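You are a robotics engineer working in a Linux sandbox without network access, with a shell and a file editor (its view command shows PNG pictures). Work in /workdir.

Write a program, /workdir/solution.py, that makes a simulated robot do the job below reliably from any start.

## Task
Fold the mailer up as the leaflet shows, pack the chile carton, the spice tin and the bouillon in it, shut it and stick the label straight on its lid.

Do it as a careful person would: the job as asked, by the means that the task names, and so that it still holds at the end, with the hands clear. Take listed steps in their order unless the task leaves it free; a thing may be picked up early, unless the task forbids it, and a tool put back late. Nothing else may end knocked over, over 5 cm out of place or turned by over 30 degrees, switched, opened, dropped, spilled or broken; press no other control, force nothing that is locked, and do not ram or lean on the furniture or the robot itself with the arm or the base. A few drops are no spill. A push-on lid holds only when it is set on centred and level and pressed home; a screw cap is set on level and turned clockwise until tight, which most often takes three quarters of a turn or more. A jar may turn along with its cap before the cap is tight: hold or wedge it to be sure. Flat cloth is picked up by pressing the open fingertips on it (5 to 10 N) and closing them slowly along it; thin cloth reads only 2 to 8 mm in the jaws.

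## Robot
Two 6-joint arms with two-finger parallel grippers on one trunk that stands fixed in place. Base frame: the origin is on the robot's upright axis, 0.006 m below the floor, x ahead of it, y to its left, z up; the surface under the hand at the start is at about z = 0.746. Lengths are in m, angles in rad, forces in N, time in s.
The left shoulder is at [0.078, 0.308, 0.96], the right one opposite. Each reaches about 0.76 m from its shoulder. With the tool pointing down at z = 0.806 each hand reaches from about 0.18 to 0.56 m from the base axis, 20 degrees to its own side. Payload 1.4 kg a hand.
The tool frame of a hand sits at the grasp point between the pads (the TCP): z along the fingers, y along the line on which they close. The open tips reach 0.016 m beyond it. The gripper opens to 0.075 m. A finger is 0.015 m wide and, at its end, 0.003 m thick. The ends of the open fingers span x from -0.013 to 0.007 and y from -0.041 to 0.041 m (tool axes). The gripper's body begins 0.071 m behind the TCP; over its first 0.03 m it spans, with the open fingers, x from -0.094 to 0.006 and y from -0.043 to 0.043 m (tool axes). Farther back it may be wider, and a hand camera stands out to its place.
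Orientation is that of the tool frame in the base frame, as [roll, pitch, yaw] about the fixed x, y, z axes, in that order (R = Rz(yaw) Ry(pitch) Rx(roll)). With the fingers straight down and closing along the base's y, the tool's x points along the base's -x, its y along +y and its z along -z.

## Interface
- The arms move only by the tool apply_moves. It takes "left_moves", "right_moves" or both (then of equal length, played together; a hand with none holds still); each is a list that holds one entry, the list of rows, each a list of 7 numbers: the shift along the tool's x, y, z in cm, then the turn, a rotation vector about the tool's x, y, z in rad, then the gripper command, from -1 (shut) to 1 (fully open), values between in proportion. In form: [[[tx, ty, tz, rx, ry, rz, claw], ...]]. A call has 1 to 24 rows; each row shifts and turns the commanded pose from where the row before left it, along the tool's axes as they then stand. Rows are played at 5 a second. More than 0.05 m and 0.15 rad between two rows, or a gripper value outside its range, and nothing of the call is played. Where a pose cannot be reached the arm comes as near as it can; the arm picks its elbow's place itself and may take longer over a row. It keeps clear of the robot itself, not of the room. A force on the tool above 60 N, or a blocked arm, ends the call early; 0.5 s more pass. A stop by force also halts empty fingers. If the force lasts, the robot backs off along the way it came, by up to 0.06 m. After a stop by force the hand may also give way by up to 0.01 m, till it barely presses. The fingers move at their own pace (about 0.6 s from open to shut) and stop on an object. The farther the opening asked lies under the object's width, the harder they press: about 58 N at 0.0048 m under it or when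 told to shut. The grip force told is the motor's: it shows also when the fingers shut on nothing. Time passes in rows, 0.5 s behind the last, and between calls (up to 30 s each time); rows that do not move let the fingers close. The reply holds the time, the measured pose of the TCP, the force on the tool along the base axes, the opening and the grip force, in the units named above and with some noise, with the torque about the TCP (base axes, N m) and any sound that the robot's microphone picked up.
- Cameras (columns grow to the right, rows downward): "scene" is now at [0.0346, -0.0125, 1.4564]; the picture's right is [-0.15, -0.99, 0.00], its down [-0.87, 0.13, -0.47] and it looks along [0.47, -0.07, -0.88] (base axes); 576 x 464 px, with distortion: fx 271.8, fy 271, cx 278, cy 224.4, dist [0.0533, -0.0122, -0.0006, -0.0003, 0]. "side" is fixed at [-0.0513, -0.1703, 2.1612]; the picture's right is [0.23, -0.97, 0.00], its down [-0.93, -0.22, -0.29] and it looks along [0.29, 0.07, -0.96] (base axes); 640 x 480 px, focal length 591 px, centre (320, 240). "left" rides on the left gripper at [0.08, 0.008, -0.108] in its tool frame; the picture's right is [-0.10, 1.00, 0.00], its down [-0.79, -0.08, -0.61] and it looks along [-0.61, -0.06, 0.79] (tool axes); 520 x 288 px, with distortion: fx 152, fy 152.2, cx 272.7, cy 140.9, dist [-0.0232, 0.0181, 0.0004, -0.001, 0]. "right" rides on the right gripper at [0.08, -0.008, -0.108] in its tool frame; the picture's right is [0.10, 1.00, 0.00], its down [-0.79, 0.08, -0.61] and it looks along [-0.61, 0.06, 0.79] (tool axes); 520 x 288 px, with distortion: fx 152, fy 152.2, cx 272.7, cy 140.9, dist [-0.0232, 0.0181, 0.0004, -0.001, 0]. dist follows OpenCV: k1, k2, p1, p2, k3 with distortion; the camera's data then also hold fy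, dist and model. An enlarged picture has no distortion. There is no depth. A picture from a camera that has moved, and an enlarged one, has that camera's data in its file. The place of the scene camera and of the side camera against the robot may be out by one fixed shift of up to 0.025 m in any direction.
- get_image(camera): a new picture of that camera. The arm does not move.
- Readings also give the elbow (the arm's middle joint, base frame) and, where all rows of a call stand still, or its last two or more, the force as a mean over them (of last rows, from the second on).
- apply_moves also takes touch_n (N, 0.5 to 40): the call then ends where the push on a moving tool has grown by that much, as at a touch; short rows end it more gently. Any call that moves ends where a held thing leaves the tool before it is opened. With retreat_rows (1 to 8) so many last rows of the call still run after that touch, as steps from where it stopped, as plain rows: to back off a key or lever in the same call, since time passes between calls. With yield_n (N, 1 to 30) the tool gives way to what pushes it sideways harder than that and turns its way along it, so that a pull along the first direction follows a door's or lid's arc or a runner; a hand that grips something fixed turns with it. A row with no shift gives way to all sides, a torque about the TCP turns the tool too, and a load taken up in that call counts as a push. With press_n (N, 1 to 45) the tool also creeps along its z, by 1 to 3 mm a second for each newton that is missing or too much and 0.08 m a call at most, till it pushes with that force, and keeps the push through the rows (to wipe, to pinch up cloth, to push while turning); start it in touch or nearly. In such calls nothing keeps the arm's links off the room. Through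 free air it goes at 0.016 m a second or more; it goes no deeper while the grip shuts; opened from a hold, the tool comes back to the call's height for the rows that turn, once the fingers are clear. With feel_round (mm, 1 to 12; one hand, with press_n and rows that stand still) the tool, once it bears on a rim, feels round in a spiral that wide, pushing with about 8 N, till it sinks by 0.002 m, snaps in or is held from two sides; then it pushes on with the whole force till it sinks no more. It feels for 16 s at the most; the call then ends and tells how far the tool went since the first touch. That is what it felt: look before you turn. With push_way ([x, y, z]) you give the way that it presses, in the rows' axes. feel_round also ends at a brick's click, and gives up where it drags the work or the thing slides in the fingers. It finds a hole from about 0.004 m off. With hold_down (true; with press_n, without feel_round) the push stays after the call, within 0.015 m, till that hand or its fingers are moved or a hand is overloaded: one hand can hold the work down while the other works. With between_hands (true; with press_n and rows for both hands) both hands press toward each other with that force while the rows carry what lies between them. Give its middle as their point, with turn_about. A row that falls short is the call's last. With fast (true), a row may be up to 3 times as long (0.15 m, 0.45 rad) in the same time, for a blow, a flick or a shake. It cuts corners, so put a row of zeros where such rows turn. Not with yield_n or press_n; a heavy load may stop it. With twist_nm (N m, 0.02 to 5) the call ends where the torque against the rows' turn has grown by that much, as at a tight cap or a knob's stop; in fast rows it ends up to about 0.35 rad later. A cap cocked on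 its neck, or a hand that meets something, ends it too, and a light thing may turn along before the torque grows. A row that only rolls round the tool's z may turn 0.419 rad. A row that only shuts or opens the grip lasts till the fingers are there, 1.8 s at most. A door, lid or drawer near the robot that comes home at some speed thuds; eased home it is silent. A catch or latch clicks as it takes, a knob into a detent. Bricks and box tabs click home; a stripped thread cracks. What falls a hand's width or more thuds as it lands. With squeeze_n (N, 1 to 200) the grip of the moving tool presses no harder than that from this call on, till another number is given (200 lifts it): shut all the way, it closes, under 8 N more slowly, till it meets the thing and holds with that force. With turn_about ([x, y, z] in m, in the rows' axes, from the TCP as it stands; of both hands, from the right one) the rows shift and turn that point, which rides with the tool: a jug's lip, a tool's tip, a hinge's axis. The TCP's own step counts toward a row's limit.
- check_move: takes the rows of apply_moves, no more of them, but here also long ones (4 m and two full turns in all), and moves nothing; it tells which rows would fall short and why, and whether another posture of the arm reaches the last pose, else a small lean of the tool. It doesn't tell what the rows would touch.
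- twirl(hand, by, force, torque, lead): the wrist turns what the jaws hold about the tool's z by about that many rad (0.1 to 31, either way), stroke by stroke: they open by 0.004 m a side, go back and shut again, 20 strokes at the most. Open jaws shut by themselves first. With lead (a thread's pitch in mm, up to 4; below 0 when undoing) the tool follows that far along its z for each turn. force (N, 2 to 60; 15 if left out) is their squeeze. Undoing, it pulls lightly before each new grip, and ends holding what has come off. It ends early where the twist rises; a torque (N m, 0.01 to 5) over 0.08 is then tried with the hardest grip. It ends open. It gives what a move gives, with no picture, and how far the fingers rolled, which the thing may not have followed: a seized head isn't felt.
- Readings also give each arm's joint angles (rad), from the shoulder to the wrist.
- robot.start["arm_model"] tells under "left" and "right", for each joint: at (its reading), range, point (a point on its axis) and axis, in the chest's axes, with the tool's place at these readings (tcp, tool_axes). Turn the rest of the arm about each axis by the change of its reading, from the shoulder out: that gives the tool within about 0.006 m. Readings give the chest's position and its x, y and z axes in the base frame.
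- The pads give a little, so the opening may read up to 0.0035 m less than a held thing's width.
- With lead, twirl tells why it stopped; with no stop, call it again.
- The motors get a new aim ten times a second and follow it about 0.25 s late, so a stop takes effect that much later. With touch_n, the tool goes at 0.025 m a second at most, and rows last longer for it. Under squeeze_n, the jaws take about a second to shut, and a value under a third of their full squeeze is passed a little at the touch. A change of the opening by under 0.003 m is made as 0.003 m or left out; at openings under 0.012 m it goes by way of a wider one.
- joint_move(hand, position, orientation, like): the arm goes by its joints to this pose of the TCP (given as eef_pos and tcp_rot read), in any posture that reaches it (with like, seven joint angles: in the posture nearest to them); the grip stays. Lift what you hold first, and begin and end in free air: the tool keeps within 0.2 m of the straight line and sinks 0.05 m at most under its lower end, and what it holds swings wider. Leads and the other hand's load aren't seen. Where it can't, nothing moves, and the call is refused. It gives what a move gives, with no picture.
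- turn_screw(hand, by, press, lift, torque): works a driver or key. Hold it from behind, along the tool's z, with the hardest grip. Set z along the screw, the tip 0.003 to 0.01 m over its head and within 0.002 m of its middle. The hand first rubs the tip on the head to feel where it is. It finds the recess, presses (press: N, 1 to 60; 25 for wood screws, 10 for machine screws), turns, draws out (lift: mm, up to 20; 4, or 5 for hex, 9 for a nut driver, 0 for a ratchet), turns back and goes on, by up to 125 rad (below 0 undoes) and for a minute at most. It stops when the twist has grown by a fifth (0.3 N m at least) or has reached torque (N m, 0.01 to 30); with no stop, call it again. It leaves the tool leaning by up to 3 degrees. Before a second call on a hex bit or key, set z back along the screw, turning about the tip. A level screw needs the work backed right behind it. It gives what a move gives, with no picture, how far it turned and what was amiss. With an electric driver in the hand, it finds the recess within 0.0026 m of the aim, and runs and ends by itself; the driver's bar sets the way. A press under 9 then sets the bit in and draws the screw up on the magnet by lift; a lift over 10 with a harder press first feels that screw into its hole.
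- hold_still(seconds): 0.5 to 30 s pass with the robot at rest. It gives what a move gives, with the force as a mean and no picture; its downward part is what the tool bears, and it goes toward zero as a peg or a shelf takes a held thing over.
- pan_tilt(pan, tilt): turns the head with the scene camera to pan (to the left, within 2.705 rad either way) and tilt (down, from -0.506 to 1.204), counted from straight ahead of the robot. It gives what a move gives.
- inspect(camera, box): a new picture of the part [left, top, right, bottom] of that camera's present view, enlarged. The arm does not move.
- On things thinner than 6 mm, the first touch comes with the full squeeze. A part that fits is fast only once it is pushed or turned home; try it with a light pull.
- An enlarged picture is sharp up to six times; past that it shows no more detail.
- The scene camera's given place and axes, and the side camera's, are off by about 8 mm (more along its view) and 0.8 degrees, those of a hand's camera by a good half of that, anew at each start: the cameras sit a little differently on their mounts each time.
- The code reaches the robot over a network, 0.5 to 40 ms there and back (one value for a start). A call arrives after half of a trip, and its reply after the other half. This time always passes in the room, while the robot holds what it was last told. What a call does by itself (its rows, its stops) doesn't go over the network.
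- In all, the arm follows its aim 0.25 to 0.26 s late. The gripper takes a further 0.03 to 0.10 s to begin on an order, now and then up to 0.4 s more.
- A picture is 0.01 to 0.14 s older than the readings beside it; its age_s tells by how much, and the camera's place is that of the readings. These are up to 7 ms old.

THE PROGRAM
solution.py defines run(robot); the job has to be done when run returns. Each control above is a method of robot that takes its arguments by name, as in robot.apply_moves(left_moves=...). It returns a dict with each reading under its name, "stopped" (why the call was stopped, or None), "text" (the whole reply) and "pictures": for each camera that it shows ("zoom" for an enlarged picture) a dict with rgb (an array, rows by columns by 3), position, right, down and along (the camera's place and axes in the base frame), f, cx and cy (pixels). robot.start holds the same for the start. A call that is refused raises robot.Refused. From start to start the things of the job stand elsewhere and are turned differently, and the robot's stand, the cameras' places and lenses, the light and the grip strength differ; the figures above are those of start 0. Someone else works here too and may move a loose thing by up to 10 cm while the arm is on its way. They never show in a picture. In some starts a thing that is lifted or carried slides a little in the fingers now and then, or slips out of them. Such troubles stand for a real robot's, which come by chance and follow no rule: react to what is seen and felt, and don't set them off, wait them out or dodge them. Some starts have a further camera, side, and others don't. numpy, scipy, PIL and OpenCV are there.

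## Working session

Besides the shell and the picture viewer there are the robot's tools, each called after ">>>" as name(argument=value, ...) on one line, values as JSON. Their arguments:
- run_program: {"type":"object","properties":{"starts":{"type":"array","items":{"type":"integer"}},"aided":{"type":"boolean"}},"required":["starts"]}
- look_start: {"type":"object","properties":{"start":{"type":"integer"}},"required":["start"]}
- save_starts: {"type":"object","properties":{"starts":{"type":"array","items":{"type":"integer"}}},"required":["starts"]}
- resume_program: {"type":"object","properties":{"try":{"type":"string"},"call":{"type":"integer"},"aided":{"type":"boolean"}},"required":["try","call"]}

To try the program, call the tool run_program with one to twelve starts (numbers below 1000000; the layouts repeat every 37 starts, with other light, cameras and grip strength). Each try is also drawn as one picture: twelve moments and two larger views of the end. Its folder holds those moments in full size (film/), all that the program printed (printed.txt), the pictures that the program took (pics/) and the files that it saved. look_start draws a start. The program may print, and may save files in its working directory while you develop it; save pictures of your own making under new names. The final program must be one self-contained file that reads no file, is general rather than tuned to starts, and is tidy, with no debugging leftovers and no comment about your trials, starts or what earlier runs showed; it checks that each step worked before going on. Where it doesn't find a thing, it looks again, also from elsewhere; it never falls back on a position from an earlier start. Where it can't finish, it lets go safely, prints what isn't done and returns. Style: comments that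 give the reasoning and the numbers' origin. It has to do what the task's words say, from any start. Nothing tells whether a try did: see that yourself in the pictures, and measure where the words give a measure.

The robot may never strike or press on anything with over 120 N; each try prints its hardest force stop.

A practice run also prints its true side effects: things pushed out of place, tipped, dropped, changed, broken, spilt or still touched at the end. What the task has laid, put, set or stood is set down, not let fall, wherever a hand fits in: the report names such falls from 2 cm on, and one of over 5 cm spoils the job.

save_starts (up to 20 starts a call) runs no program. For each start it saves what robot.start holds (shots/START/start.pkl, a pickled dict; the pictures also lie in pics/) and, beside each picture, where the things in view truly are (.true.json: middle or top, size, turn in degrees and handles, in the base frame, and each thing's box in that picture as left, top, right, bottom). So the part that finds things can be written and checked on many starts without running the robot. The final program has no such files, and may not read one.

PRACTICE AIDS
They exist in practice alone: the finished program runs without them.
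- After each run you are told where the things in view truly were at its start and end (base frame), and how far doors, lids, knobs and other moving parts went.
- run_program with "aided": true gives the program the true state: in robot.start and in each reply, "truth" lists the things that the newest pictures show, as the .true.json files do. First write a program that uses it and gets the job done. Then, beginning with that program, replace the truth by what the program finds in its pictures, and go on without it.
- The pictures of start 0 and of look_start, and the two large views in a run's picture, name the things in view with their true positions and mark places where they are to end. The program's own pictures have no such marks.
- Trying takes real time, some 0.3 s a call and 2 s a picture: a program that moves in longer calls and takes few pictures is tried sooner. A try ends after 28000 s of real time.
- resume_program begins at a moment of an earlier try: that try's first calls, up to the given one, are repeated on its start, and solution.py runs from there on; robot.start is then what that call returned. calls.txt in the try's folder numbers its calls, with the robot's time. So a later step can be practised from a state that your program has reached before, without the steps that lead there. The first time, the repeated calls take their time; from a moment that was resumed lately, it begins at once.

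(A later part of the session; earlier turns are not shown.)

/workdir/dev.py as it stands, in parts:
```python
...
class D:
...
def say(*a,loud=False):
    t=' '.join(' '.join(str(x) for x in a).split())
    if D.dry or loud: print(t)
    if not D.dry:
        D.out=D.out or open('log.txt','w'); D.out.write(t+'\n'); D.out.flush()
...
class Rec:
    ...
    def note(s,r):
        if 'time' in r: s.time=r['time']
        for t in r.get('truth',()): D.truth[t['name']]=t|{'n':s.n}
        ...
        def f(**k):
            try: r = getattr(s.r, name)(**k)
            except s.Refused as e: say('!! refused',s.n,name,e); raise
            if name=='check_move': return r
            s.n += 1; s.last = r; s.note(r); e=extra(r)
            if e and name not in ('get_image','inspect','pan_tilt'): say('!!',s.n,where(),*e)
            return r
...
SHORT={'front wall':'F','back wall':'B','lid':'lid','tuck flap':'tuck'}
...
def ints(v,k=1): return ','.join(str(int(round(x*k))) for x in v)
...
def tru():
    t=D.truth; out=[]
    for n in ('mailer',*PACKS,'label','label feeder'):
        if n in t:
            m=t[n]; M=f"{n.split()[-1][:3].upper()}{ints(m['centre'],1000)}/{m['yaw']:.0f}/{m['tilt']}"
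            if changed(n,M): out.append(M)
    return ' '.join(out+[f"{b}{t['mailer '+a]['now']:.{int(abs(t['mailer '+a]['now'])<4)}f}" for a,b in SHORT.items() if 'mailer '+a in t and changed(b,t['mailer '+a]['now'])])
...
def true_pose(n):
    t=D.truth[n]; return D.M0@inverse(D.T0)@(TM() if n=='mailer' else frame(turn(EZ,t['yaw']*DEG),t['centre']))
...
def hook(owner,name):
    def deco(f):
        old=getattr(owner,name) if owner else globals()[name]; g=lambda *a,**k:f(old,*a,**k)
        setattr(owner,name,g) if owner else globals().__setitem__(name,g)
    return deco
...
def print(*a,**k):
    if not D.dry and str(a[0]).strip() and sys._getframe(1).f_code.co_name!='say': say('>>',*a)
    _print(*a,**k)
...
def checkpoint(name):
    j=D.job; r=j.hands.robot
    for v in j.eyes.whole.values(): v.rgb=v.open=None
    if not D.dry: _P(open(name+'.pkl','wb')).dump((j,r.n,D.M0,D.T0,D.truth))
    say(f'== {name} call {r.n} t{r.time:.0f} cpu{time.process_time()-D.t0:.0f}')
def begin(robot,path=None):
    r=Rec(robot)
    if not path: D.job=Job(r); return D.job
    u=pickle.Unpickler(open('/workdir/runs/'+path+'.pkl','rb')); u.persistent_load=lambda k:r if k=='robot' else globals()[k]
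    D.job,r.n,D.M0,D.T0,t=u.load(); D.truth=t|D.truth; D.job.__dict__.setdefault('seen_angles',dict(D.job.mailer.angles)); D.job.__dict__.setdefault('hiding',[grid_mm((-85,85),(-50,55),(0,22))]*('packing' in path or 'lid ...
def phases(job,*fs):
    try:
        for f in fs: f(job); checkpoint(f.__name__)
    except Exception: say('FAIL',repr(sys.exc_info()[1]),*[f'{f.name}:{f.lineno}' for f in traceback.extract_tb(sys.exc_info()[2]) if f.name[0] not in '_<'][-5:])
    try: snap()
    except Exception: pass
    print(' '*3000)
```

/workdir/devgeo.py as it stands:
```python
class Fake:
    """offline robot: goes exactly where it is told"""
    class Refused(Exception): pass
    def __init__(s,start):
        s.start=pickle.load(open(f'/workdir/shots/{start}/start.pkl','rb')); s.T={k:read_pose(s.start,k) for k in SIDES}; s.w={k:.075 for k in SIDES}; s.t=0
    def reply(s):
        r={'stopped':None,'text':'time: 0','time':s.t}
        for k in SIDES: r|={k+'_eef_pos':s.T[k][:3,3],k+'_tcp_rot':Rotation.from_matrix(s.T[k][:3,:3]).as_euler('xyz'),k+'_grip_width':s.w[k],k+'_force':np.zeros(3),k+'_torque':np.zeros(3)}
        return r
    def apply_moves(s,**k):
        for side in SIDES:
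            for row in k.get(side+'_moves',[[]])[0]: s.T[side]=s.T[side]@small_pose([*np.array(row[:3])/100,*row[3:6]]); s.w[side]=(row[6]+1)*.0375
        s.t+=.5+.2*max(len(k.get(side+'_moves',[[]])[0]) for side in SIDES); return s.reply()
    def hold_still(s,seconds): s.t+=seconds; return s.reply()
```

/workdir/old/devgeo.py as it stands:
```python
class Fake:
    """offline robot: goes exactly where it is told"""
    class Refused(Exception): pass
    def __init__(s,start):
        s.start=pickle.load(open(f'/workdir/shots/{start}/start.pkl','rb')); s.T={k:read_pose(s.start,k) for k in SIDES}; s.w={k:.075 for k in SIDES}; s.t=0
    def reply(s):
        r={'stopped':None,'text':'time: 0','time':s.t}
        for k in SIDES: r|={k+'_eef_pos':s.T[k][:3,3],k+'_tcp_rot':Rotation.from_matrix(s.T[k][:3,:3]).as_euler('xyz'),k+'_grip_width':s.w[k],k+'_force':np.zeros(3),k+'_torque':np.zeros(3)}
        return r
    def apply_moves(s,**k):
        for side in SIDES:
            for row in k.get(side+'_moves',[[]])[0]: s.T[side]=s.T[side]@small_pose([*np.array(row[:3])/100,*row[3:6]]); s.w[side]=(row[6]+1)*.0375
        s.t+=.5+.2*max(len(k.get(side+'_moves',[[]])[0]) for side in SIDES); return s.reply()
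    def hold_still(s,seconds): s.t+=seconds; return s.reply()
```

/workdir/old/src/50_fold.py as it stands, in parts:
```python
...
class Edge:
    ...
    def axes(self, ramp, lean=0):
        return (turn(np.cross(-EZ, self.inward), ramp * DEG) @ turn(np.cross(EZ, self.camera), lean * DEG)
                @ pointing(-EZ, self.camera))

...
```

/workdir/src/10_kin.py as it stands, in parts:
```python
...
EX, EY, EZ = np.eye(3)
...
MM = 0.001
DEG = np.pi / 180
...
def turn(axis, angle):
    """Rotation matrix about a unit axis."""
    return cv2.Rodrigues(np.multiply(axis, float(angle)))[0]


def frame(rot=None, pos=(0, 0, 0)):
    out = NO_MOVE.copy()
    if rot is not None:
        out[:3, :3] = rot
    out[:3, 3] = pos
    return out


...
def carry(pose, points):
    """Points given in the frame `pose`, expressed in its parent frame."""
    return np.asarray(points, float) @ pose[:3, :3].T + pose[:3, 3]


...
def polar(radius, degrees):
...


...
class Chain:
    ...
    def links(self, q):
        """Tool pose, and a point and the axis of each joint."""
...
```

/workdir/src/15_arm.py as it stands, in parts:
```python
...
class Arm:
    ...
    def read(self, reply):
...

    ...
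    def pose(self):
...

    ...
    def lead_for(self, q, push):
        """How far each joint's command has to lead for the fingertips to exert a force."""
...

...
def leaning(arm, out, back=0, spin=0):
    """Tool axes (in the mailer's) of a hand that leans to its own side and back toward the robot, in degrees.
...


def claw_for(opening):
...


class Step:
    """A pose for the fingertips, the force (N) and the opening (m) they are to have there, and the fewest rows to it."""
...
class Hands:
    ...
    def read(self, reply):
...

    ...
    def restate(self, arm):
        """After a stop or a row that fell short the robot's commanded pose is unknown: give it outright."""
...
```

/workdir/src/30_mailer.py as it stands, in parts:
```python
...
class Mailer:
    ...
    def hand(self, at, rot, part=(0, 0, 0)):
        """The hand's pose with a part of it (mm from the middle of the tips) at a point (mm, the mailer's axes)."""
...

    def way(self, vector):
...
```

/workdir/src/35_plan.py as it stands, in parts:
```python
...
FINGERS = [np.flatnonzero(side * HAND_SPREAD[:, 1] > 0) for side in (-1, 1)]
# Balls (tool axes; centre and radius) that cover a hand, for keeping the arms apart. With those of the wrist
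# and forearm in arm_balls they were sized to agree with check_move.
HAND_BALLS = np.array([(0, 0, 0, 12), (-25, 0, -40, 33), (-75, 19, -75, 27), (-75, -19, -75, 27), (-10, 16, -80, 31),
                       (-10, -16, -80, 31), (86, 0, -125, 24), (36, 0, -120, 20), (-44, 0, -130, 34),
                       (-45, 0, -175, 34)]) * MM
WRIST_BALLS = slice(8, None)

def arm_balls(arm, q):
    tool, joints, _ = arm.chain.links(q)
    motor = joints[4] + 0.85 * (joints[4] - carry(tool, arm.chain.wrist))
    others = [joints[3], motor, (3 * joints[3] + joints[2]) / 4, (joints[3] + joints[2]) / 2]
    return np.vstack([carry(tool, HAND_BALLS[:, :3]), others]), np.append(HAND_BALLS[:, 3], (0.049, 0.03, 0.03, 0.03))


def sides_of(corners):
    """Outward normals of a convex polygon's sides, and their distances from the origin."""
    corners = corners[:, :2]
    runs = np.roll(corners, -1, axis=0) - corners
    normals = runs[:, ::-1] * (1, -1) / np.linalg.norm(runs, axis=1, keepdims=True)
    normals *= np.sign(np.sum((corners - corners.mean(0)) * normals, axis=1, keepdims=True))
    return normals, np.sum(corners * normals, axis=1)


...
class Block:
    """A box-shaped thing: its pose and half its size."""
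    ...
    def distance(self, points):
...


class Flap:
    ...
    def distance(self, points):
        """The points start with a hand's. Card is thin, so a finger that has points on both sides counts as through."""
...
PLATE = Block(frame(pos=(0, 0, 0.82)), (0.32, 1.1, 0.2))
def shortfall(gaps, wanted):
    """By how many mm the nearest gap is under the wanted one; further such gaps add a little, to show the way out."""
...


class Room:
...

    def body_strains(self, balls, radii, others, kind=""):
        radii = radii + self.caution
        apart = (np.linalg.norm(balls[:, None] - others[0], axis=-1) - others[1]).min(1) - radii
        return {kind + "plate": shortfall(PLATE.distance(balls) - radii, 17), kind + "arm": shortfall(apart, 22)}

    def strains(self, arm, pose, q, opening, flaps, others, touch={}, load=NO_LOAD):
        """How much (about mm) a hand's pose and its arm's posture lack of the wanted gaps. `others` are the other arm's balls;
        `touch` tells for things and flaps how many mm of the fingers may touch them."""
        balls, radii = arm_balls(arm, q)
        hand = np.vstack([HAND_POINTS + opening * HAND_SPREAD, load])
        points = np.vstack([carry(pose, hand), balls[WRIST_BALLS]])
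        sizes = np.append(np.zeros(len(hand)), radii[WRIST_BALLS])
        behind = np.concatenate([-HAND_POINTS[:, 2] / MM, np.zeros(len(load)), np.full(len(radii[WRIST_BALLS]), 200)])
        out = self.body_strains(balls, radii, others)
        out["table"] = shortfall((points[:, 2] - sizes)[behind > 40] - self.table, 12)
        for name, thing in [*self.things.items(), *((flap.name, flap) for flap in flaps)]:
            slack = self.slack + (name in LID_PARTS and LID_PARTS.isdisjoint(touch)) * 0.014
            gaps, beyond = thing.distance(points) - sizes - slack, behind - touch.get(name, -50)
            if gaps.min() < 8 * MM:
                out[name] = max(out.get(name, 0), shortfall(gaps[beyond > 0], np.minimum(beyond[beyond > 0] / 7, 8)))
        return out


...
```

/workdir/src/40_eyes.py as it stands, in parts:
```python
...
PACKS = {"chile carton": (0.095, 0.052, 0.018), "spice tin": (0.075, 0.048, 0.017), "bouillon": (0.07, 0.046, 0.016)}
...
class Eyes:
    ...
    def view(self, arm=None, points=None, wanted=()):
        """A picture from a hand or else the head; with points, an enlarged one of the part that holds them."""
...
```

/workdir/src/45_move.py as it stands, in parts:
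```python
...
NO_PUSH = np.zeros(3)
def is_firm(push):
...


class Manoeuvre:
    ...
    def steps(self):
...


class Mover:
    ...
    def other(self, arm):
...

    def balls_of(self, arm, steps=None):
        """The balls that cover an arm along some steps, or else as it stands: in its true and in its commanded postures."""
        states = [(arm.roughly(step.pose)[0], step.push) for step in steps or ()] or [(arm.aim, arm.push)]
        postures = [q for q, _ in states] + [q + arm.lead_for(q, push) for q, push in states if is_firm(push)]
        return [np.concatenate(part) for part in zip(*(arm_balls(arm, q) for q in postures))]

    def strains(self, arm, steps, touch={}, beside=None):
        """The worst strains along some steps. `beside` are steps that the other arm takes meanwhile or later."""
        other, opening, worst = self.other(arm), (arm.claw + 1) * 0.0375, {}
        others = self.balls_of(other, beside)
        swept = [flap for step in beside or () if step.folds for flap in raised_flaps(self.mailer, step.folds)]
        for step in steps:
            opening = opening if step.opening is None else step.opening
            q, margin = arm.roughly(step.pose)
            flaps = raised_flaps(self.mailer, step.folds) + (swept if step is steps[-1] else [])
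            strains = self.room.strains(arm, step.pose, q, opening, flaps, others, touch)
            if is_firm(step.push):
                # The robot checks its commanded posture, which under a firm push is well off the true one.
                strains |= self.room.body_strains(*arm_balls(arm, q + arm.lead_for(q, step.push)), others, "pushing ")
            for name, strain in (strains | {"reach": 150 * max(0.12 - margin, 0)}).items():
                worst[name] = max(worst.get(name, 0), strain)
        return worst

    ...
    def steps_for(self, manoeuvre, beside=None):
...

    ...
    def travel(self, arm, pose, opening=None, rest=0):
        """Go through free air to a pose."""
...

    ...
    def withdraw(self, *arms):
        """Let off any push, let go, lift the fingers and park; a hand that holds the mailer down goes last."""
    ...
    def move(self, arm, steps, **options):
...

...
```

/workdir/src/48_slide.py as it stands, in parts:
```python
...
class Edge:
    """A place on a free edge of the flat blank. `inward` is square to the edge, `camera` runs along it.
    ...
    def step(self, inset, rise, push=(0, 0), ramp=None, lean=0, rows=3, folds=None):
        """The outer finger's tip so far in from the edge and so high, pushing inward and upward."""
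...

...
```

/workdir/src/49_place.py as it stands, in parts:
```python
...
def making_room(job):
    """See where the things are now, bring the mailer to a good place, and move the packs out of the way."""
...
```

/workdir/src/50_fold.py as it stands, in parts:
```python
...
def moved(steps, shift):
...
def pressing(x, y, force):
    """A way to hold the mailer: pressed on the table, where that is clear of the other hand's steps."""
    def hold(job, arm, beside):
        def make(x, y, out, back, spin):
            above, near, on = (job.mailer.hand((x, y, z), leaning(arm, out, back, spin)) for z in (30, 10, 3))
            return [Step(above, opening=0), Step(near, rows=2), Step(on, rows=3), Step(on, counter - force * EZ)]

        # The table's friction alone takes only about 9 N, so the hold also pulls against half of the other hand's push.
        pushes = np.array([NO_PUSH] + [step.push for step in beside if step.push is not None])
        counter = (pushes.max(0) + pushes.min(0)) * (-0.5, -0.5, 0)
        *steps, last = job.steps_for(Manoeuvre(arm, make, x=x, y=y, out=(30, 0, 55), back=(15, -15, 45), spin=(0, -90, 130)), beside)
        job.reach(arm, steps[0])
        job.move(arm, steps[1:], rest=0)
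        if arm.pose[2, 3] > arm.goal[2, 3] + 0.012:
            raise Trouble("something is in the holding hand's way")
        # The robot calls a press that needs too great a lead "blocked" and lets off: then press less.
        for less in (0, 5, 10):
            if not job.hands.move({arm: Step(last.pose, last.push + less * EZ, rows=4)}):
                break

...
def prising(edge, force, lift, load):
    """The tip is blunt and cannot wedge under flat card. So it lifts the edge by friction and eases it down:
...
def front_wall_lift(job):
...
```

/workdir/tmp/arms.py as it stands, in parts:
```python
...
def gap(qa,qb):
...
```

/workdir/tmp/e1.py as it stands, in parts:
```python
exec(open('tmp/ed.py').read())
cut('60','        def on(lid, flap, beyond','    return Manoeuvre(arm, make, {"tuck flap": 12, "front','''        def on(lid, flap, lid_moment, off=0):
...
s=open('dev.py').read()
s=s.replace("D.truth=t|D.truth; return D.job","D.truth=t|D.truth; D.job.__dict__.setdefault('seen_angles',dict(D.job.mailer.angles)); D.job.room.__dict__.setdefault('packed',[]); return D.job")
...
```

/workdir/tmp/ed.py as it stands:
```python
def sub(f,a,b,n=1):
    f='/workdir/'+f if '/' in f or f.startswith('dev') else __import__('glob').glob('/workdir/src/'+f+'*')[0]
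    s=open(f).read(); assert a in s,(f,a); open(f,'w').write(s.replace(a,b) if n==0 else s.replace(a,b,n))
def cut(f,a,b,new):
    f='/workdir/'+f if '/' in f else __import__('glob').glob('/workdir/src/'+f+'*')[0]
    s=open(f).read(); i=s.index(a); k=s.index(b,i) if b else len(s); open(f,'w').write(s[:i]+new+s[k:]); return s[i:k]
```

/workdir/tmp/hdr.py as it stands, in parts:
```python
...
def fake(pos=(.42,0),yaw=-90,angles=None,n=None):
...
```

```bash
cd /workdir && python3 - <<'E'
exec(open('tmp/ed.py').read())
cut('35','def arm_balls','def sides_of','''def arm_balls(arm, q):
    """The middles and radii of the balls round the hand, the wrist's two motors, the forearm and the elbow's motor."""
    tool, (_, _, elbow, pitch, yaw, _), axes = arm.chain.links(q)
    forearm = turn(axes[2], 0.24) @ (elbow - pitch)     # it runs past the elbow, 60 mm off its axis
    others = [pitch, yaw + 0.85 * (yaw - carry(tool, arm.chain.wrist)), *(pitch + share * forearm for share in (0.19, 0.48, 0.86)),
              elbow - 0.03 * axes[2]]
    return np.vstack([carry(tool, HAND_BALLS[:, :3]), others]), np.append(HAND_BALLS[:, 3], np.array([49, 31, 39, 32, 65, 58]) * MM)


''')
E
cat >> dev.py <<'E'
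def sync(j):
    j.mailer.pose=true_pose('mailer'); j.mailer.angles|={k:D.truth['mailer '+k]['now'] for k in SHORT if 'mailer '+k in D.truth}; j.seen_angles=dict(j.mailer.angles)
def jump(robot,path,n):
    j=begin(robot,path); j.hands.robot.n=n; j.hands.robot.note(robot.start); j.hands.read(robot.start)
    for a in (j.left,j.right): a.claw=claw_for(a.width); j.hands.restate(a)
    for c in (None,j.left,j.right): j.eyes.view(c)
    sync(j)
    for k in PACKS: j.room.things[k]=Block(true_pose(k),PACKS[k])
    if j.work_place is None: j.work_place=j.mailer.pose
    return j
def A(k): return D.truth['mailer '+k]['now']
E
cat > tmp/t3.py <<'E'
__name__='x'
exec(open('tmp/arms.py').read())
g=np.array([gap(*b[:2]).min() for b in B])*1000; print(L.chain.axes[2],R.chain.axes[2],np.percentile(g,[0,10,25,50,75,90,95,99,100]).round())
E
python3 tmp/t3.py; cat > tmp/t4.py <<'E'
exec(open('tmp/hdr.py').read())
@hook(Mover,'plan')
def _(old,s,m,beside=None):
    c=old(s,m,beside)
    if beside and m.arm is s.left: print(ints(s.mailer.pose[:2,3],100),{k:round(v) for k,v in m.settings.items()},round(c,1),{k:round(v) for k,v in s.strains(m.arm,m.steps(),m.touch,beside).items() if v>1})
    return c
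for pos,yaw in (((.40,.156),-90),((.41,.089),-90),((.422,.003),-87),((.417,-.044),-87),((.417,-.12),-87),((.42,0),-78)):
    j=fake(pos,yaw); f=front_wall_lift(j); steps=j.steps_for(f)
    pressing((20,0,30),(10,-10,15),30)(j,j.left,steps)
    j=fake(pos,yaw); f=front_wall_lift(j); f.free['x']=(50,20,85); steps=j.steps_for(f)
    pressing((0,-60,40),(10,-10,45),30)(j,j.left,steps)
E
python3 tmp/t4.py 2>&1 | grep -v "^plan\|travel" | cut -c1-220
```

```text
[-0.  1.  0.] [0. 1. 0.] [-63. -37. -17.   1.   7.  11.  14.  23.  48.]
40,16 {'x': 0, 'y': 7, 'out': 52, 'back': 0, 'spin': 10} 10.9 {'arm': 2, 'left front ear': 7, 'pushing arm': 2}
40,16 {'x': -15, 'y': 13, 'out': 41, 'back': 3, 'spin': 0} 0 {}
41,9 {'x': 0, 'y': 13, 'out': 55, 'back': 2, 'spin': 19} 11.1 {'left front ear': 10, 'front wall': 1}
41,9 {'x': -15, 'y': 13, 'out': 41, 'back': 3, 'spin': 0} 0 {}
42,0 {'x': 2, 'y': 4, 'out': 55, 'back': -9, 'spin': 8} 5.8 {'left front ear': 6}
42,0 {'x': -20, 'y': 29, 'out': 41, 'back': 3, 'spin': 0} 0 {}
42,-4 {'x': 2, 'y': 13, 'out': 48, 'back': -15, 'spin': 6} 0 {}
42,-4 {'x': -25, 'y': 10, 'out': 41, 'back': 3, 'spin': 0} 0 {}
42,-12 {'x': 0, 'y': 14, 'out': 49, 'back': -15, 'spin': 6} 0 {}
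42,-12 {'x': -25, 'y': 10, 'out': 41, 'back': 3, 'spin': 0} 0 {}
42,0 {'x': 3, 'y': 12, 'out': 49, 'back': -15, 'spin': 6} 0 {}
42,0 {'x': -22, 'y': 10, 'out': 41, 'back': 3, 'spin': 0} 0 {}
```

```bash
cd /workdir && grep -n "arm_balls\|balls_of\|body_strains\|HAND_BALLS\|WRIST_BALLS" src/*.py dev.py devgeo.py | grep -v "^src/35\|^src/45" | cut -c1-200; python3 - <<'E'
exec(open('tmp/ed.py').read())
cut('35','# Balls (tool axes','def sides_of','''# Balls cover each arm, for keeping the two apart; they were sized to agree with check_move. These (tool axes) are
# those of the gripper, its camera and, the last two, its motors.
HAND_BALLS = np.array([(0, 0, 0), (-25, 0, -40), (-75, 19, -75), (-75, -19, -75), (-10, 16, -80), (-10, -16, -80),
                       (86, 0, -125), (36, 0, -120), (-44, 0, -130), (-45, 0, -175)]) * MM
BALL_RADII = np.array([12, 33, 27, 27, 31, 31, 24, 20, 34, 34, 49, 31, 39, 32, 65, 58]) * MM
GRIPPER_BALLS, ARM_BALLS = slice(8), slice(8, None)


def arm_balls(arm, q):
    """The middles of the balls round the hand, the wrist's two motors, the forearm and the elbow's motor."""
    tool, (_, _, elbow, pitch, yaw, _), axes = arm.chain.links(q)
    forearm = turn(axes[2], 0.24) @ (elbow - pitch)     # it runs past the elbow, 60 mm off its axis
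    return np.vstack([carry(tool, HAND_BALLS), pitch, yaw + 0.85 * (yaw - carry(tool, arm.chain.wrist)),
                      pitch + np.outer((0.19, 0.48, 0.86), forearm), elbow - 0.03 * axes[2]])


def ball_gaps(balls, others, real):
    """Each ball's gap to the other arm in any of some postures. The robot itself lets the two grippers meet,
    so between those only real postures count."""
    gaps = np.linalg.norm(balls[:, None] - others[:, None], axis=-1).min(0, initial=1) - BALL_RADII - BALL_RADII[:, None]
    if not real:
        gaps[GRIPPER_BALLS, GRIPPER_BALLS] = 1
    return gaps.min(1)


''')
cut('35','    def body_strains','    def strains','''    def body_strains(self, balls, others, real=True):
        """`others` are the other arm's balls in its real postures and in its commanded ones."""
        kind, apart = "" if real else "pushing ", np.minimum(ball_gaps(balls, others[0], real), ball_gaps(balls, others[1], False))
        return {kind + "plate": shortfall(PLATE.distance(balls) - BALL_RADII - self.caution, 17),
                kind + "arm": shortfall(apart - self.caution, 22)}

''')
sub('35','''lack of the wanted gaps. `others` are the other arm's balls;
        `touch` tells''','''lack of the wanted gaps.
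        `touch` tells''')
sub('35','balls, radii = arm_balls(arm, q)','balls, radii = arm_balls(arm, q), BALL_RADII[ARM_BALLS]')
sub('35','balls[WRIST_BALLS]','balls[ARM_BALLS]')
sub('35','np.zeros(len(hand)), radii[WRIST_BALLS])','np.zeros(len(hand)), radii)')
sub('35','len(radii[WRIST_BALLS])','len(radii)')
sub('35','self.body_strains(balls, radii, others)','self.body_strains(balls, others)')
cut('45','        postures = [q for q, _ in states]','    def strains','''        real, commanded = [q for q, _ in states], [q + arm.lead_for(q, push) for q, push in states if is_firm(push)]
        return [np.reshape([arm_balls(arm, q) for q in postures], (-1, len(BALL_RADII), 3)) for postures in (real, commanded)]

''')
sub('45','''self.room.body_strains(*arm_balls(arm, q + arm.lead_for(q, step.push)), others, "pushing ")''','''self.room.body_strains(arm_balls(arm, q + arm.lead_for(q, step.push)), others, real=False)''')
E
python3 tmp/t4.py 2>&1 | grep -v "^plan\|travel" | cut -c1-220
```

```text
src/40_eyes.py:176:                (balls, radii), (_, joints, axes) = arm_balls(arm, arm.q + arm.offsets), arm.chain.links(arm.q + arm.offsets)
40,16 {'x': 0, 'y': 15, 'out': 41, 'back': 0, 'spin': -1} 15.3 {'arm': 13, 'pushing arm': 3}
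40,16 {'x': -15, 'y': 13, 'out': 41, 'back': 3, 'spin': 0} 0 {}
41,9 {'x': 0, 'y': 14, 'out': 49, 'back': -3, 'spin': -10} 5.3 {'arm': 3, 'pushing arm': 3}
41,9 {'x': -15, 'y': 13, 'out': 41, 'back': 3, 'spin': 0} 0 {}
42,0 {'x': 5, 'y': 12, 'out': 46, 'back': -9, 'spin': 0} 0 {}
42,0 {'x': -12, 'y': 13, 'out': 40, 'back': 3, 'spin': 0} 0 {}
42,-4 {'x': 2, 'y': 11, 'out': 41, 'back': -15, 'spin': 0} 0 {}
42,-4 {'x': -15, 'y': 13, 'out': 38, 'back': 3, 'spin': 0} 0 {}
42,-12 {'x': 8, 'y': 15, 'out': 46, 'back': -9, 'spin': 0} 0 {}
42,-12 {'x': -15, 'y': 10, 'out': 36, 'back': 3, 'spin': 0} 0 {}
42,0 {'x': 9, 'y': 15, 'out': 41, 'back': -15, 'spin': 0} 0 {}
42,0 {'x': -20, 'y': 10, 'out': 36, 'back': 6, 'spin': 0} 0 {}
```

```bash
cd /workdir && sed -n 168,184p src/40_eyes.py; cat src/49_place.py
```

```text
        shapes = [thing.corners(5 * MM + self.room.slack / 3) for name, thing in self.room.things.items() if name not in wanted]
        if own is None:
            shapes += [grid_mm((0, 168), (y, y + 150), (920,)) for y in range(-450, 450, 150)]
            shapes += [carry(inverse(flap.back), PANELS[flap.name][3]) for flap in raised_flaps(self.room.mailer) if wanted]
        for arm in self.hands.arms.values():
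            points = carry(arm.pose, HAND_POINTS + arm.width * HAND_SPREAD)
            parts = [(points[finger], 2 * MM if arm is own else 5 * MM) for finger in FINGERS]
            if arm is not own:
                (balls, radii), (_, joints, axes) = arm_balls(arm, arm.q + arm.offsets), arm.chain.links(arm.q + arm.offsets)
                crook = joints[2] + 0.07 * unit(np.cross(joints[3] - joints[2], axes[2]))       # the forearm is L-shaped
                parts += [(points[FINGERS[1][-1] + 1:], 8 * MM), (balls[7:12], radii[7:12, None, None] + 0.012),
                          (np.array([crook, joints[3]]), 0.04), (np.array([crook, *joints[1:3]]), 0.045)]
            shapes += [around(middles, size + (arm is not own) * self.room.slack / 3) for middles, size in parts]
        view.open = 1 - view.paint([(shape, 1) for shape in shapes])
        return view


# ----------------------------------------------------- making room for the work

PANEL_MARKS = {name: np.vstack([PANEL_DOTS[name][::2], *(np.linspace(a, b, int(np.linalg.norm(b - a) / 0.02) + 1, endpoint=False)
                                                         for a, b in zip(panel[3], np.roll(panel[3], 1, axis=0)))])
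               for name, panel in PANELS.items()}
# Where fingers come down beside the blank to raise a wall.
LANDINGS = {"front wall": grid_mm((20, 50, 80), (-150,)), "back wall": grid_mm((-180, -215, -250), (175, 205, 235)),
            "left outer wall": grid_mm((-265,), (-20, 10, 40)), "right outer wall": grid_mm((265,), (-20, 10, 40))}


def footprint(mailer):
    return np.vstack([carry(mailer.folded()[name], marks) for name, marks in PANEL_MARKS.items()]) * (1, 1, 0)


def work_area(mailer):
    """The table that has to be bare, in the mailer's frame."""
    return np.vstack([footprint(mailer), *(spots for name, spots in LANDINGS.items() if mailer.angles[name] < 70)])


def gap_to(thing, points):
    """From a thing to the nearest of some points on the table."""
    return min(thing.distance(points + up * EZ).min() for up in (5 * MM, 0.07))


def awkwardness(job, pose, area):
    """Both arms can do all their folds with the lid pointing away from the robot and the floor about 0.41 m ahead.
    The feeder and the leaflet must stay where they are; a pack in the way only costs time."""
    x, y, yaw = place_of(pose)
    total = ((x - 0.412) / 0.022) ** 2 + (y / 0.075) ** 2 + (wrap(yaw / DEG + 88, 360) / 6) ** 2
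    for name, thing in job.room.things.items():
        gap = gap_to(thing, carry(pose, area))
        total += 0.8 * (gap < 0.025) if name in PACKS else np.interp(gap, (-0.05, 0.012, 0.03, 0.09), (500, 10, 2, 0))
    return total


def choose_work_place(job, area):
    return min((on_table(x, y, yaw * DEG, job.mailer.pose[2, 3]) for x in np.arange(0.38, 0.435, 0.01)
                for y in np.arange(-0.15, 0.25, 0.015) for yaw in (-94, -88, -82, -76)), key=lambda pose: awkwardness(job, pose, area))


def clear_paths(job):
    """Ways to the work place, the clearest first."""
    def cost(path):
        points = np.vstack([carry(pose, marks) for pose in path[1:]])
        return len(path) + sum(shortfall(thing.distance(points), 20) * (0.05 if name in PACKS else 3) for name, thing in job.room.things.items())

    marks = footprint(job.mailer) + 5 * MM * EZ
    return sorted((slide_path(job.mailer.pose, job.work_place, bulge) for bulge in grid_mm(*[(-100, -50, 0, 50, 100)] * 2)[:, :2]), key=cost)


def can_follow(job, path):
    while len(path) > 1 and (grip := slide_grip(job, path, ignored=PACKS)):
        path = path[len(grip[job.left]) - 1:]
    return len(path) == 1


def on_front_wall(mailer, arm, x, lean, radius=40, angle=None):
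    """The pose of a hand that has the front wall between its fingers."""
    wall = mailer.pose @ mailer.folded(angle and {"front wall": angle})["front wall"]
    rot = turn(EZ, arm.sign * lean * DEG) @ pointing(EY, arm.sign * EX)
    return wall @ frame(rot, np.array([arm.sign * x, -66.5 - radius, 0]) * MM)


def drag(job, path):
    """Once the front wall is up, it is the mailer's handle."""
    def dragging(arm):
        def make(x, lean):
            def at(pose, radius=38):
                return on_front_wall(Mailer(pose, job.mailer.angles), arm, x, lean, radius)

            return [Step(at(path[0], 85), opening=0.03), Step(at(path[0])), *(Step(at(pose), opening=0) for pose in path[::-2][::-1]),
                    Step(at(path[-1]), opening=0.03, rows=5), Step(at(path[-1], 85))]

        return Manoeuvre(arm, make, {"front wall": 50}, x=(15, 0, 60), lean=(15, 0, 38))

    manoeuvre = job.easiest(dragging(arm) for arm in (job.left, job.right))[1]
    arm, (above, on, *steps) = manoeuvre.arm, manoeuvre.steps()
    job.reach(arm, above)
    job.look_if_still()
    job.move(arm, [on], rest=0)
    job.grip(arm, 35)
    job.move(arm, steps, pace=0.012)
    arm.holding, job.mailer.pose = False, path[-1]


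def making_room(job):
    """See where the things are now, bring the mailer to a good place, and move the packs out of the way."""
    def bring():
        flat, paths = job.mailer.angles["front wall"] < 60, clear_paths(job)
        path = next((path for path in paths[:15] if flat and can_follow(job, path)), paths[0])
        clear(np.vstack([carry(pose, footprint(job.mailer)) for pose in path[1:]] + [carry(job.work_place, area)]))
        if flat:
            slide_blank(job, slide_grip(job, path))
        else:
            drag(job, path)

    def clear(points):
        def is_clear(name):
            job.update(name)
            return gap_to(job.room.things[name], points) > 0.008

        for name in PACKS:
            if name in job.room.things and gap_to(job.room.things[name], points) < 0.008:
                insist(job, f"move the {name} out of the way", lambda: is_clear(name), lambda: set_aside(job, name, points), tries=5)

    for name in sorted(job.room.things.keys() - {"leaflet"}):
        job.update(name)
    area = work_area(job.mailer)
    job.work_place = choose_work_place(job, area)
    insist(job, "bring the mailer within reach", lambda: awkwardness(job, job.mailer.pose, area) < awkwardness(job, job.work_place, area) + 1.7,
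           bring, tries=8)
    clear(carry(job.mailer.pose, area))
```

```bash
cd /workdir && python3 - <<'E'
exec(open('tmp/ed.py').read())
sub('40','(balls, radii), (_, joints, axes) =','balls, (_, joints, axes) =')
sub('40','radii[7:12, None, None]','BALL_RADII[7:12, None, None]')
E
cat > exp/m2.py <<'E'
def run(robot):
    j=jump(robot,'067_start3/getting_ready',152); L,R=j.left,j.right; m=j.mailer; H=j.hands
    def q(*a,**k): D.dry=True; r=H.move(*a,**k); D.dry=False; return r
    Z=lambda:round((D.truth['mailer']['centre'][2]-z0)*1000); z0=D.truth['mailer']['centre'][2]
    def hold(x,y,o,b,s,f,c=4):
        P=lambda z:m.hand((x,y,z),leaning(L,o,b,s)); j.travel(L,P(30),0)
        q({L:[Step(P(10),rows=2),Step(P(3),rows=3),Step(P(3),m.way((0,-c,-f)),rows=4)]}); return P
    def err(a): return ints((a.pose-a.goal)[:3,3]@m.pose[:3,:3],1000)
    P=hold(5,10,42,-8,0,28); e=Edge(m,(26,-129.4),EY,EX); j.travel(R,e.step(-6,30).pose,.034)
    for N,lift,load,t,ramp in ((8.5,9,1.5,0,12),(8.5,9,1.5,6,12),(8.5,13,2,0,12),(8.5,13,2,6,12),(8.5,18,2.5,3,12),(11,13,2.5,3,12),(11,20,3,3,12),(11,26,3.5,3,12),(8.5,13,2,3,5),(11,20,3,3,5),(11,20,3,3,20)):
        sync(j); e=Edge(m,(26,-129.4),EY,EX,ramp=ramp,fork=34 if ramp>8 else 60)
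        q({R:[e.step(-4,20),e.step(12,12),e.step(12,1,(0,-3),rows=3),e.step(12,1,(0,-3),rows=15),e.step(12,10),e.step(-4,8)]}); o=[A('front wall')]
        S=prising(e,N,lift,load)[1:]; q({R:S[:3]}); stuck=R.pose[:3,3]-R.goal[:3,3]-1.8*MM*EZ
        q({R:moved(S[3:5],stuck)}); o+=[A('front wall'),err(R),ints(R.force@m.pose[:3,:3])]
        if t: H.robot.hold_still(seconds=t); o+=[A('front wall')]
        q({R:moved(S[5:6],stuck/2)+S[6:8]},rest=0); o+=['->',A('front wall')]; H.robot.hold_still(seconds=3); o+=[A('front wall')]
        say(N,lift,load,t,ramp,':',*o,tru())
    j.steadying=L; j.withdraw(R); q({L:[Step(P(3),NO_PUSH,rows=3),Step(P(33),rows=2)]}); say('lifted',Z())
    for y,o,b,s,f in ((27,51,-10,0,30),(5,51,-10,0,30),(25,30,15,0,30),(5,41,3,0,30),(5,41,-15,0,30),(5,51,-10,0,22),(5,41,0,0,36),(5,25,0,0,36),(5,45,0,70,30),(5,45,20,0,30)):
        if Z()>3: break
        sync(j); P=hold(5,y,o,b,s,f); H.robot.hold_still(seconds=10); out=[err(L)]
        q({L:[Step(P(3),NO_PUSH,rows=3),Step(P(20),rows=3)]}); out+=[Z()]
        if Z()>3: q({L:[Step(P(20),opening=.012,rows=5)]}); out+=['open',Z()]
        if Z()>3: q({L:[Step(P(20)@frame(pos=-.03*EZ),rows=2),Step(P(60),rows=1)]}); out+=['back',Z()]
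        say(y,o,b,s,f,':',*out,tru())
    print(' '*3000)
E
./mk exp/m2.py
```

```text
(no output)
```

>>> resume_program(try="067_start3", call=152, aided=true)

```text
start 3: the program ran to its end; ended at 660 s after 147 calls; force stops 0; side effects: none; picture: runs/070_start3/film.png
truly, at the start (base frame, m): mailer middle [0.264, -0.157, 0.743], turned -106.0 degrees; chile carton middle [0.394, 0.353, 0.751], turned 133.0 degrees; mailer inside top [0.268, -0.158, 0.745], turned -106.0 degrees; spice tin middle [0.463, 0.015, 0.75], turned 75.0 degrees; bouillon middle [0.232, -0.517, 0.75], turned -138.0 degrees; label middle [0.369, -0.452, 0.817], turned -81.0 degrees; mailer right outer wall middle [0.226, -0.286, 0.743], turned to 0.0 degrees (shut 90.0, open 0.0); mailer right back ear middle [0.321, -0.308, 0.743], turned to 0.0 degrees (shut 90.0, open 0.0); mailer right wall top middle [0.217, -0.32, 0.743], turned to 0.0 degrees (shut 90.0, open 0.0); mailer right inner wall middle [0.207, -0.352, 0.743], turned to 0.0 degrees (shut 90.0, open 0.0); mailer right front ear middle [0.135, -0.254, 0.743], turned to -0.0 degrees (shut 90.0, open 0.0); mailer back wall middle [0.359, -0.184, 0.743], turned to -0.0 degrees (shut 90.0, open 0.0); label feeder middle [0.402, -0.447, 0.779], turned -81.0 degrees; mailer right lid wing middle [0.42, -0.323, 0.743], turned to 0.0 degrees (shut 90.0, open 0.0); mailer front wall middle [0.171, -0.129, 0.743], turned to 0.0 degrees (shut 90.0, open 0.0); mailer lid middle [0.451, -0.212, 0.743], turned to -0.0 degrees (shut 90.0, open 0.0)
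truly, at the end (base frame, m): mailer middle [0.417, 0.012, 0.743], turned -80.0 degrees; chile carton middle [0.394, 0.353, 0.751], turned 133.0 degrees; mailer inside top [0.421, 0.012, 0.745], turned -80.0 degrees; spice tin middle [0.524, 0.302, 0.75], turned 150.0 degrees; bouillon middle [0.232, -0.517, 0.75], turned -138.0 degrees; label middle [0.369, -0.452, 0.817], turned -81.0 degrees; mailer back wall middle [0.514, 0.029, 0.743], turned to -0.0 degrees (shut 90.0, open 0.0); mailer front wall middle [0.321, -0.006, 0.744], turned to 0.8 degrees (shut 90.0, open 0.0); mailer left outer wall middle [0.393, 0.145, 0.743], turned to 0.0 degrees (shut 90.0, open 0.0); mailer right outer wall middle [0.441, -0.121, 0.743], turned to 0.1 degrees (shut 90.0, open 0.0); mailer left back ear middle [0.49, 0.157, 0.743], turned to 0.1 degrees (shut 90.0, open 0.0); mailer left front ear middle [0.299, 0.122, 0.744], turned to 1.1 degrees (shut 90.0, open 0.0); mailer right back ear middle [0.535, -0.099, 0.743], turned to 0.3 degrees (shut 90.0, open 0.0); mailer right front ear middle [0.345, -0.133, 0.744], turned to 0.1 degrees (shut 90.0, open 0.0); mailer left wall top middle [0.387, 0.179, 0.743], turned to 0.5 degrees (shut 90.0, open 0.0); mailer right wall top middle [0.447, -0.155, 0.743], turned to -0.2 degrees (shut 90.0, open 0.0)
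truly, parts that move: mailer right outer wall turns from 90 (shut) to 0 (open) degrees: 0 at the start, -0.1 to 0.2 on the way, 0.1 at the end; mailer right back ear turns from 90 (shut) to 0 (open) degrees: 0 at the start, 0 to 9.7 on the way, 0.3 at the end; mailer right wall top turns from 90 (shut) to 0 (open) degrees: 0 at the start, -0.2 to 0 on the way, -0.2 at the end; mailer right inner wall turns from 90 (shut) to 0 (open) degrees: 0 at the start, 0 to 0 on the way, 0 at the end; mailer right front ear turns from 90 (shut) to 0 (open) degrees: -0 at the start, -0 to 0.1 on the way, 0.1 at the end; mailer back wall turns from 90 (shut) to 0 (open) degrees: -0 at the start, -2.1 to -0 on the way, -0 at the end; mailer right lid wing turns from 90 (shut) to 0 (open) degrees: 0 at the start, 0 to 0 on the way, 0 at the end; mailer front wall turns from 90 (shut) to 0 (open) degrees: 0 at the start, 0 to 7.2 on the way, 0.8 at the end
```

```bash
cd /workdir && W=170 ./lq 3 0 999 | grep -v "travel |" | head -40; tail -3 runs/070*/printed.txt | cut -c1-300
```

```text
8.5 9 1.5 0 12 : 0.0 4.3 1,1,-4 0,-9,-4 -> 0.8 0.8
8.5 9 1.5 6 12 : 0.0 4.2 0,1,-4 0,-8,-3 4.2 -> 0.4 0.4
8.5 13 2 0 12 : 0.0 4.5 1,1,-7 0,-9,-3 -> 0.0 0.0
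8.5 13 2 6 12 : 0.0 4.8 1,1,-7 0,-9,-3 4.8 -> 0.0 0.0 MAI423,1,743/-86/0
8.5 18 2.5 3 12 : 0.0 7.2 1,0,-9 0,-9,-4 7.2 -> 0.0 0.0
11 13 2.5 3 12 : -0.0 0.0 1,0,0 0,0,0 0.0 -> 0.0 0.0 MAI434,3,743/-84/0
11 20 3 3 12 : 0.0 0.0 1,0,0 0,0,0 0.0 -> 0.0 0.0 MAI439,4,743/-83/0
11 26 3.5 3 12 : 0.0 0.0 1,0,0 0,0,0 0.0 -> 0.0 0.0 MAI445,5,743/-82/0
8.5 13 2 3 5 : 0.0 0.0 0,-2,0 -1,-1,0 0.0 -> 0.7 0.7 MAI445,4,743/-82/0
11 20 3 3 5 : 0.0 0.0 0,-2,-1 0,-1,0 0.0 -> 1.2 1.2 F1.2
11 20 3 3 20 : 0.0 0.0 1,0,0 0,0,0 0.0 -> 0.0 0.0 MAI450,5,743/-81/0 F0.0
252 r26,-118,42 e1,5,3 f0,0,-1 |
lifted 0
27 51 -10 0 30 : -5,-9,-17 8 open 3 MAI444,8,746/-80/2 F2.3 B-1.7
5 51 -10 0 30 : -7,-14,-18 10 open 7 back 0 MAI418,15,743/-80/0 F0.9 B-0.1 lid0.2
25 30 15 0 30 : -7,-12,-15 0 MAI418,14,743/-80/0
5 41 3 0 30 : -5,-14,-15 0
5 41 -15 0 30 : -3,-7,-13 0 MAI418,13,743/-80/0
5 51 -10 0 22 : -2,-7,-8 0
5 41 0 0 36 : -8,-11,-16 0
5 25 0 0 36 : -8,-12,-15 0
5 45 0 70 30 : -5,-12,-12 0 MAI419,9,743/-80/0
5 45 20 0 30 : 4,4,3 0 MAI417,12,743/-80/0
!! 246 right hand out of reach, approached as far as the arm can: row 8 (row 8: the arm would meet the other arm; short by 0.005 m and 0.0 rad)
!! 295 stopped in row 15 (left hand): the arm was blocked; the commanded pose is now the measured one
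                                                                                                                                                                                                                                                                                                            
```

```bash
cd /workdir
python3 - <<'E'
exec(open('tmp/ed.py').read())
sub('50','out=(30, 0, 55), back=(15, -15, 45), spin=(0, -90, 130)), beside)','out=(30, 0, 42), back=(15, -15, 35), spin=(0, -90, 130)), beside)')
E
cat > exp/m3.py <<'E'
def trials(j):
    making_room(j); j.withdraw(j.left,j.right); checkpoint('room')
    m=j.mailer; H=j.hands; R=j.left if m.pose[1,3]>.02 else j.right; L=j.other(R); s=R.sign; rng=np.random.default_rng(0)
    def q(*a,**k): D.dry=True; r=H.move(*a,**k); D.dry=False; return r
    def err(a): return (a.pose-a.goal)[:3,3]@m.pose[:3,:3]*1000
    F=lambda:A('front wall')
    P=lambda z:m.hand((s*3,12,z),leaning(L,42,-10,0)); j.travel(L,P(30),0)
    q({L:[Step(P(10),rows=2),Step(P(3),rows=3),Step(P(3),m.way((0,-3,-27)),rows=4)]})
    def E(ramp,yaw=0): T=turn(EZ,s*yaw*DEG); return Edge(m,(s*26,-129.4),T@EY,T@(s*EX),ramp=ramp,fork=34 if ramp>8 else 50)
    j.travel(R,E(12).step(-6,30).pose,.034)
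    for rep in range(4):
      for name,N,h,ramp,yaw,lean in (('B',3.5,2.6,12,0,0),('C',3.5,2.6,7,0,0),('D',3.5,2.6,12,10,4),('E',5,2.0,12,0,0),('F',2.5,3.2,7,10,4)):
        sync(j); e=E(ramp,yaw); S=lambda i,r,p=(0,0),**k:e.step(i-yaw/10,r,p,lean=lean,**k); f=E(12)
        q({R:[f.step(-4,22,rows=1),f.step(12,12,rows=2),f.step(12,1,(0,-2),rows=3),f.step(12,1,(0,-2),rows=2),f.step(12,10,rows=2),S(-4,8,rows=2),S(-3,-2,(0,-1))]}); o=[F()]
        z0=R.pose[2,3]; r=-2+err(R)[2]; o+=[f'felt{r:.1f}']; r0=r
        q({R:[S(0,r-1,(N,0))]}); o+=[f'{(R.pose[2,3]-z0)*1000:.1f}/{F()}']; r-=1
        for _ in range(5):
            need=h-(R.pose[2,3]-z0)*1000
            if need<.4: break
            r+=need; q({R:[S(0,r,(N,0),rows=2)]},rest=0); o+=[f'{(R.pose[2,3]-z0)*1000:.1f}/{F()}']
        q({R:[S(0,r-.8,rows=8),S(-4,r-.8,rows=4)]},rest=0); o+=['->',f'{(R.pose[2,3]-z0)*1000:.1f}/{F()}']
        q({R:[S(-3,r0-2,(0,-1)),S(0,r0-2,(6,-1))]},rest=0); o+=[f'{(R.pose[2,3]-z0)*1000:.1f}/{F()}']
        q({R:[S(1,r0-2,(6,-1),ramp=22)]},rest=0); o+=[f'{(R.pose[2,3]-z0)*1000:.1f}/{F()}']
        q({R:[S(3,r0+14,polar(5.8,16),ramp=22,rows=4)]},rest=0); o+=['OK' if F()>6 else 'NO',F(),ints(err(R))]
        q({R:[S(0,r0+5,(2,0),ramp=22),S(-6,r0+6,ramp=15)]},rest=0)
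        say('T',name,*o,*[t for t in tru().split() if 'MAI' in t])
def run(robot): phases(begin(robot),getting_ready,trials)
E
./mk exp/m3.py
```

```text
(no output)
```

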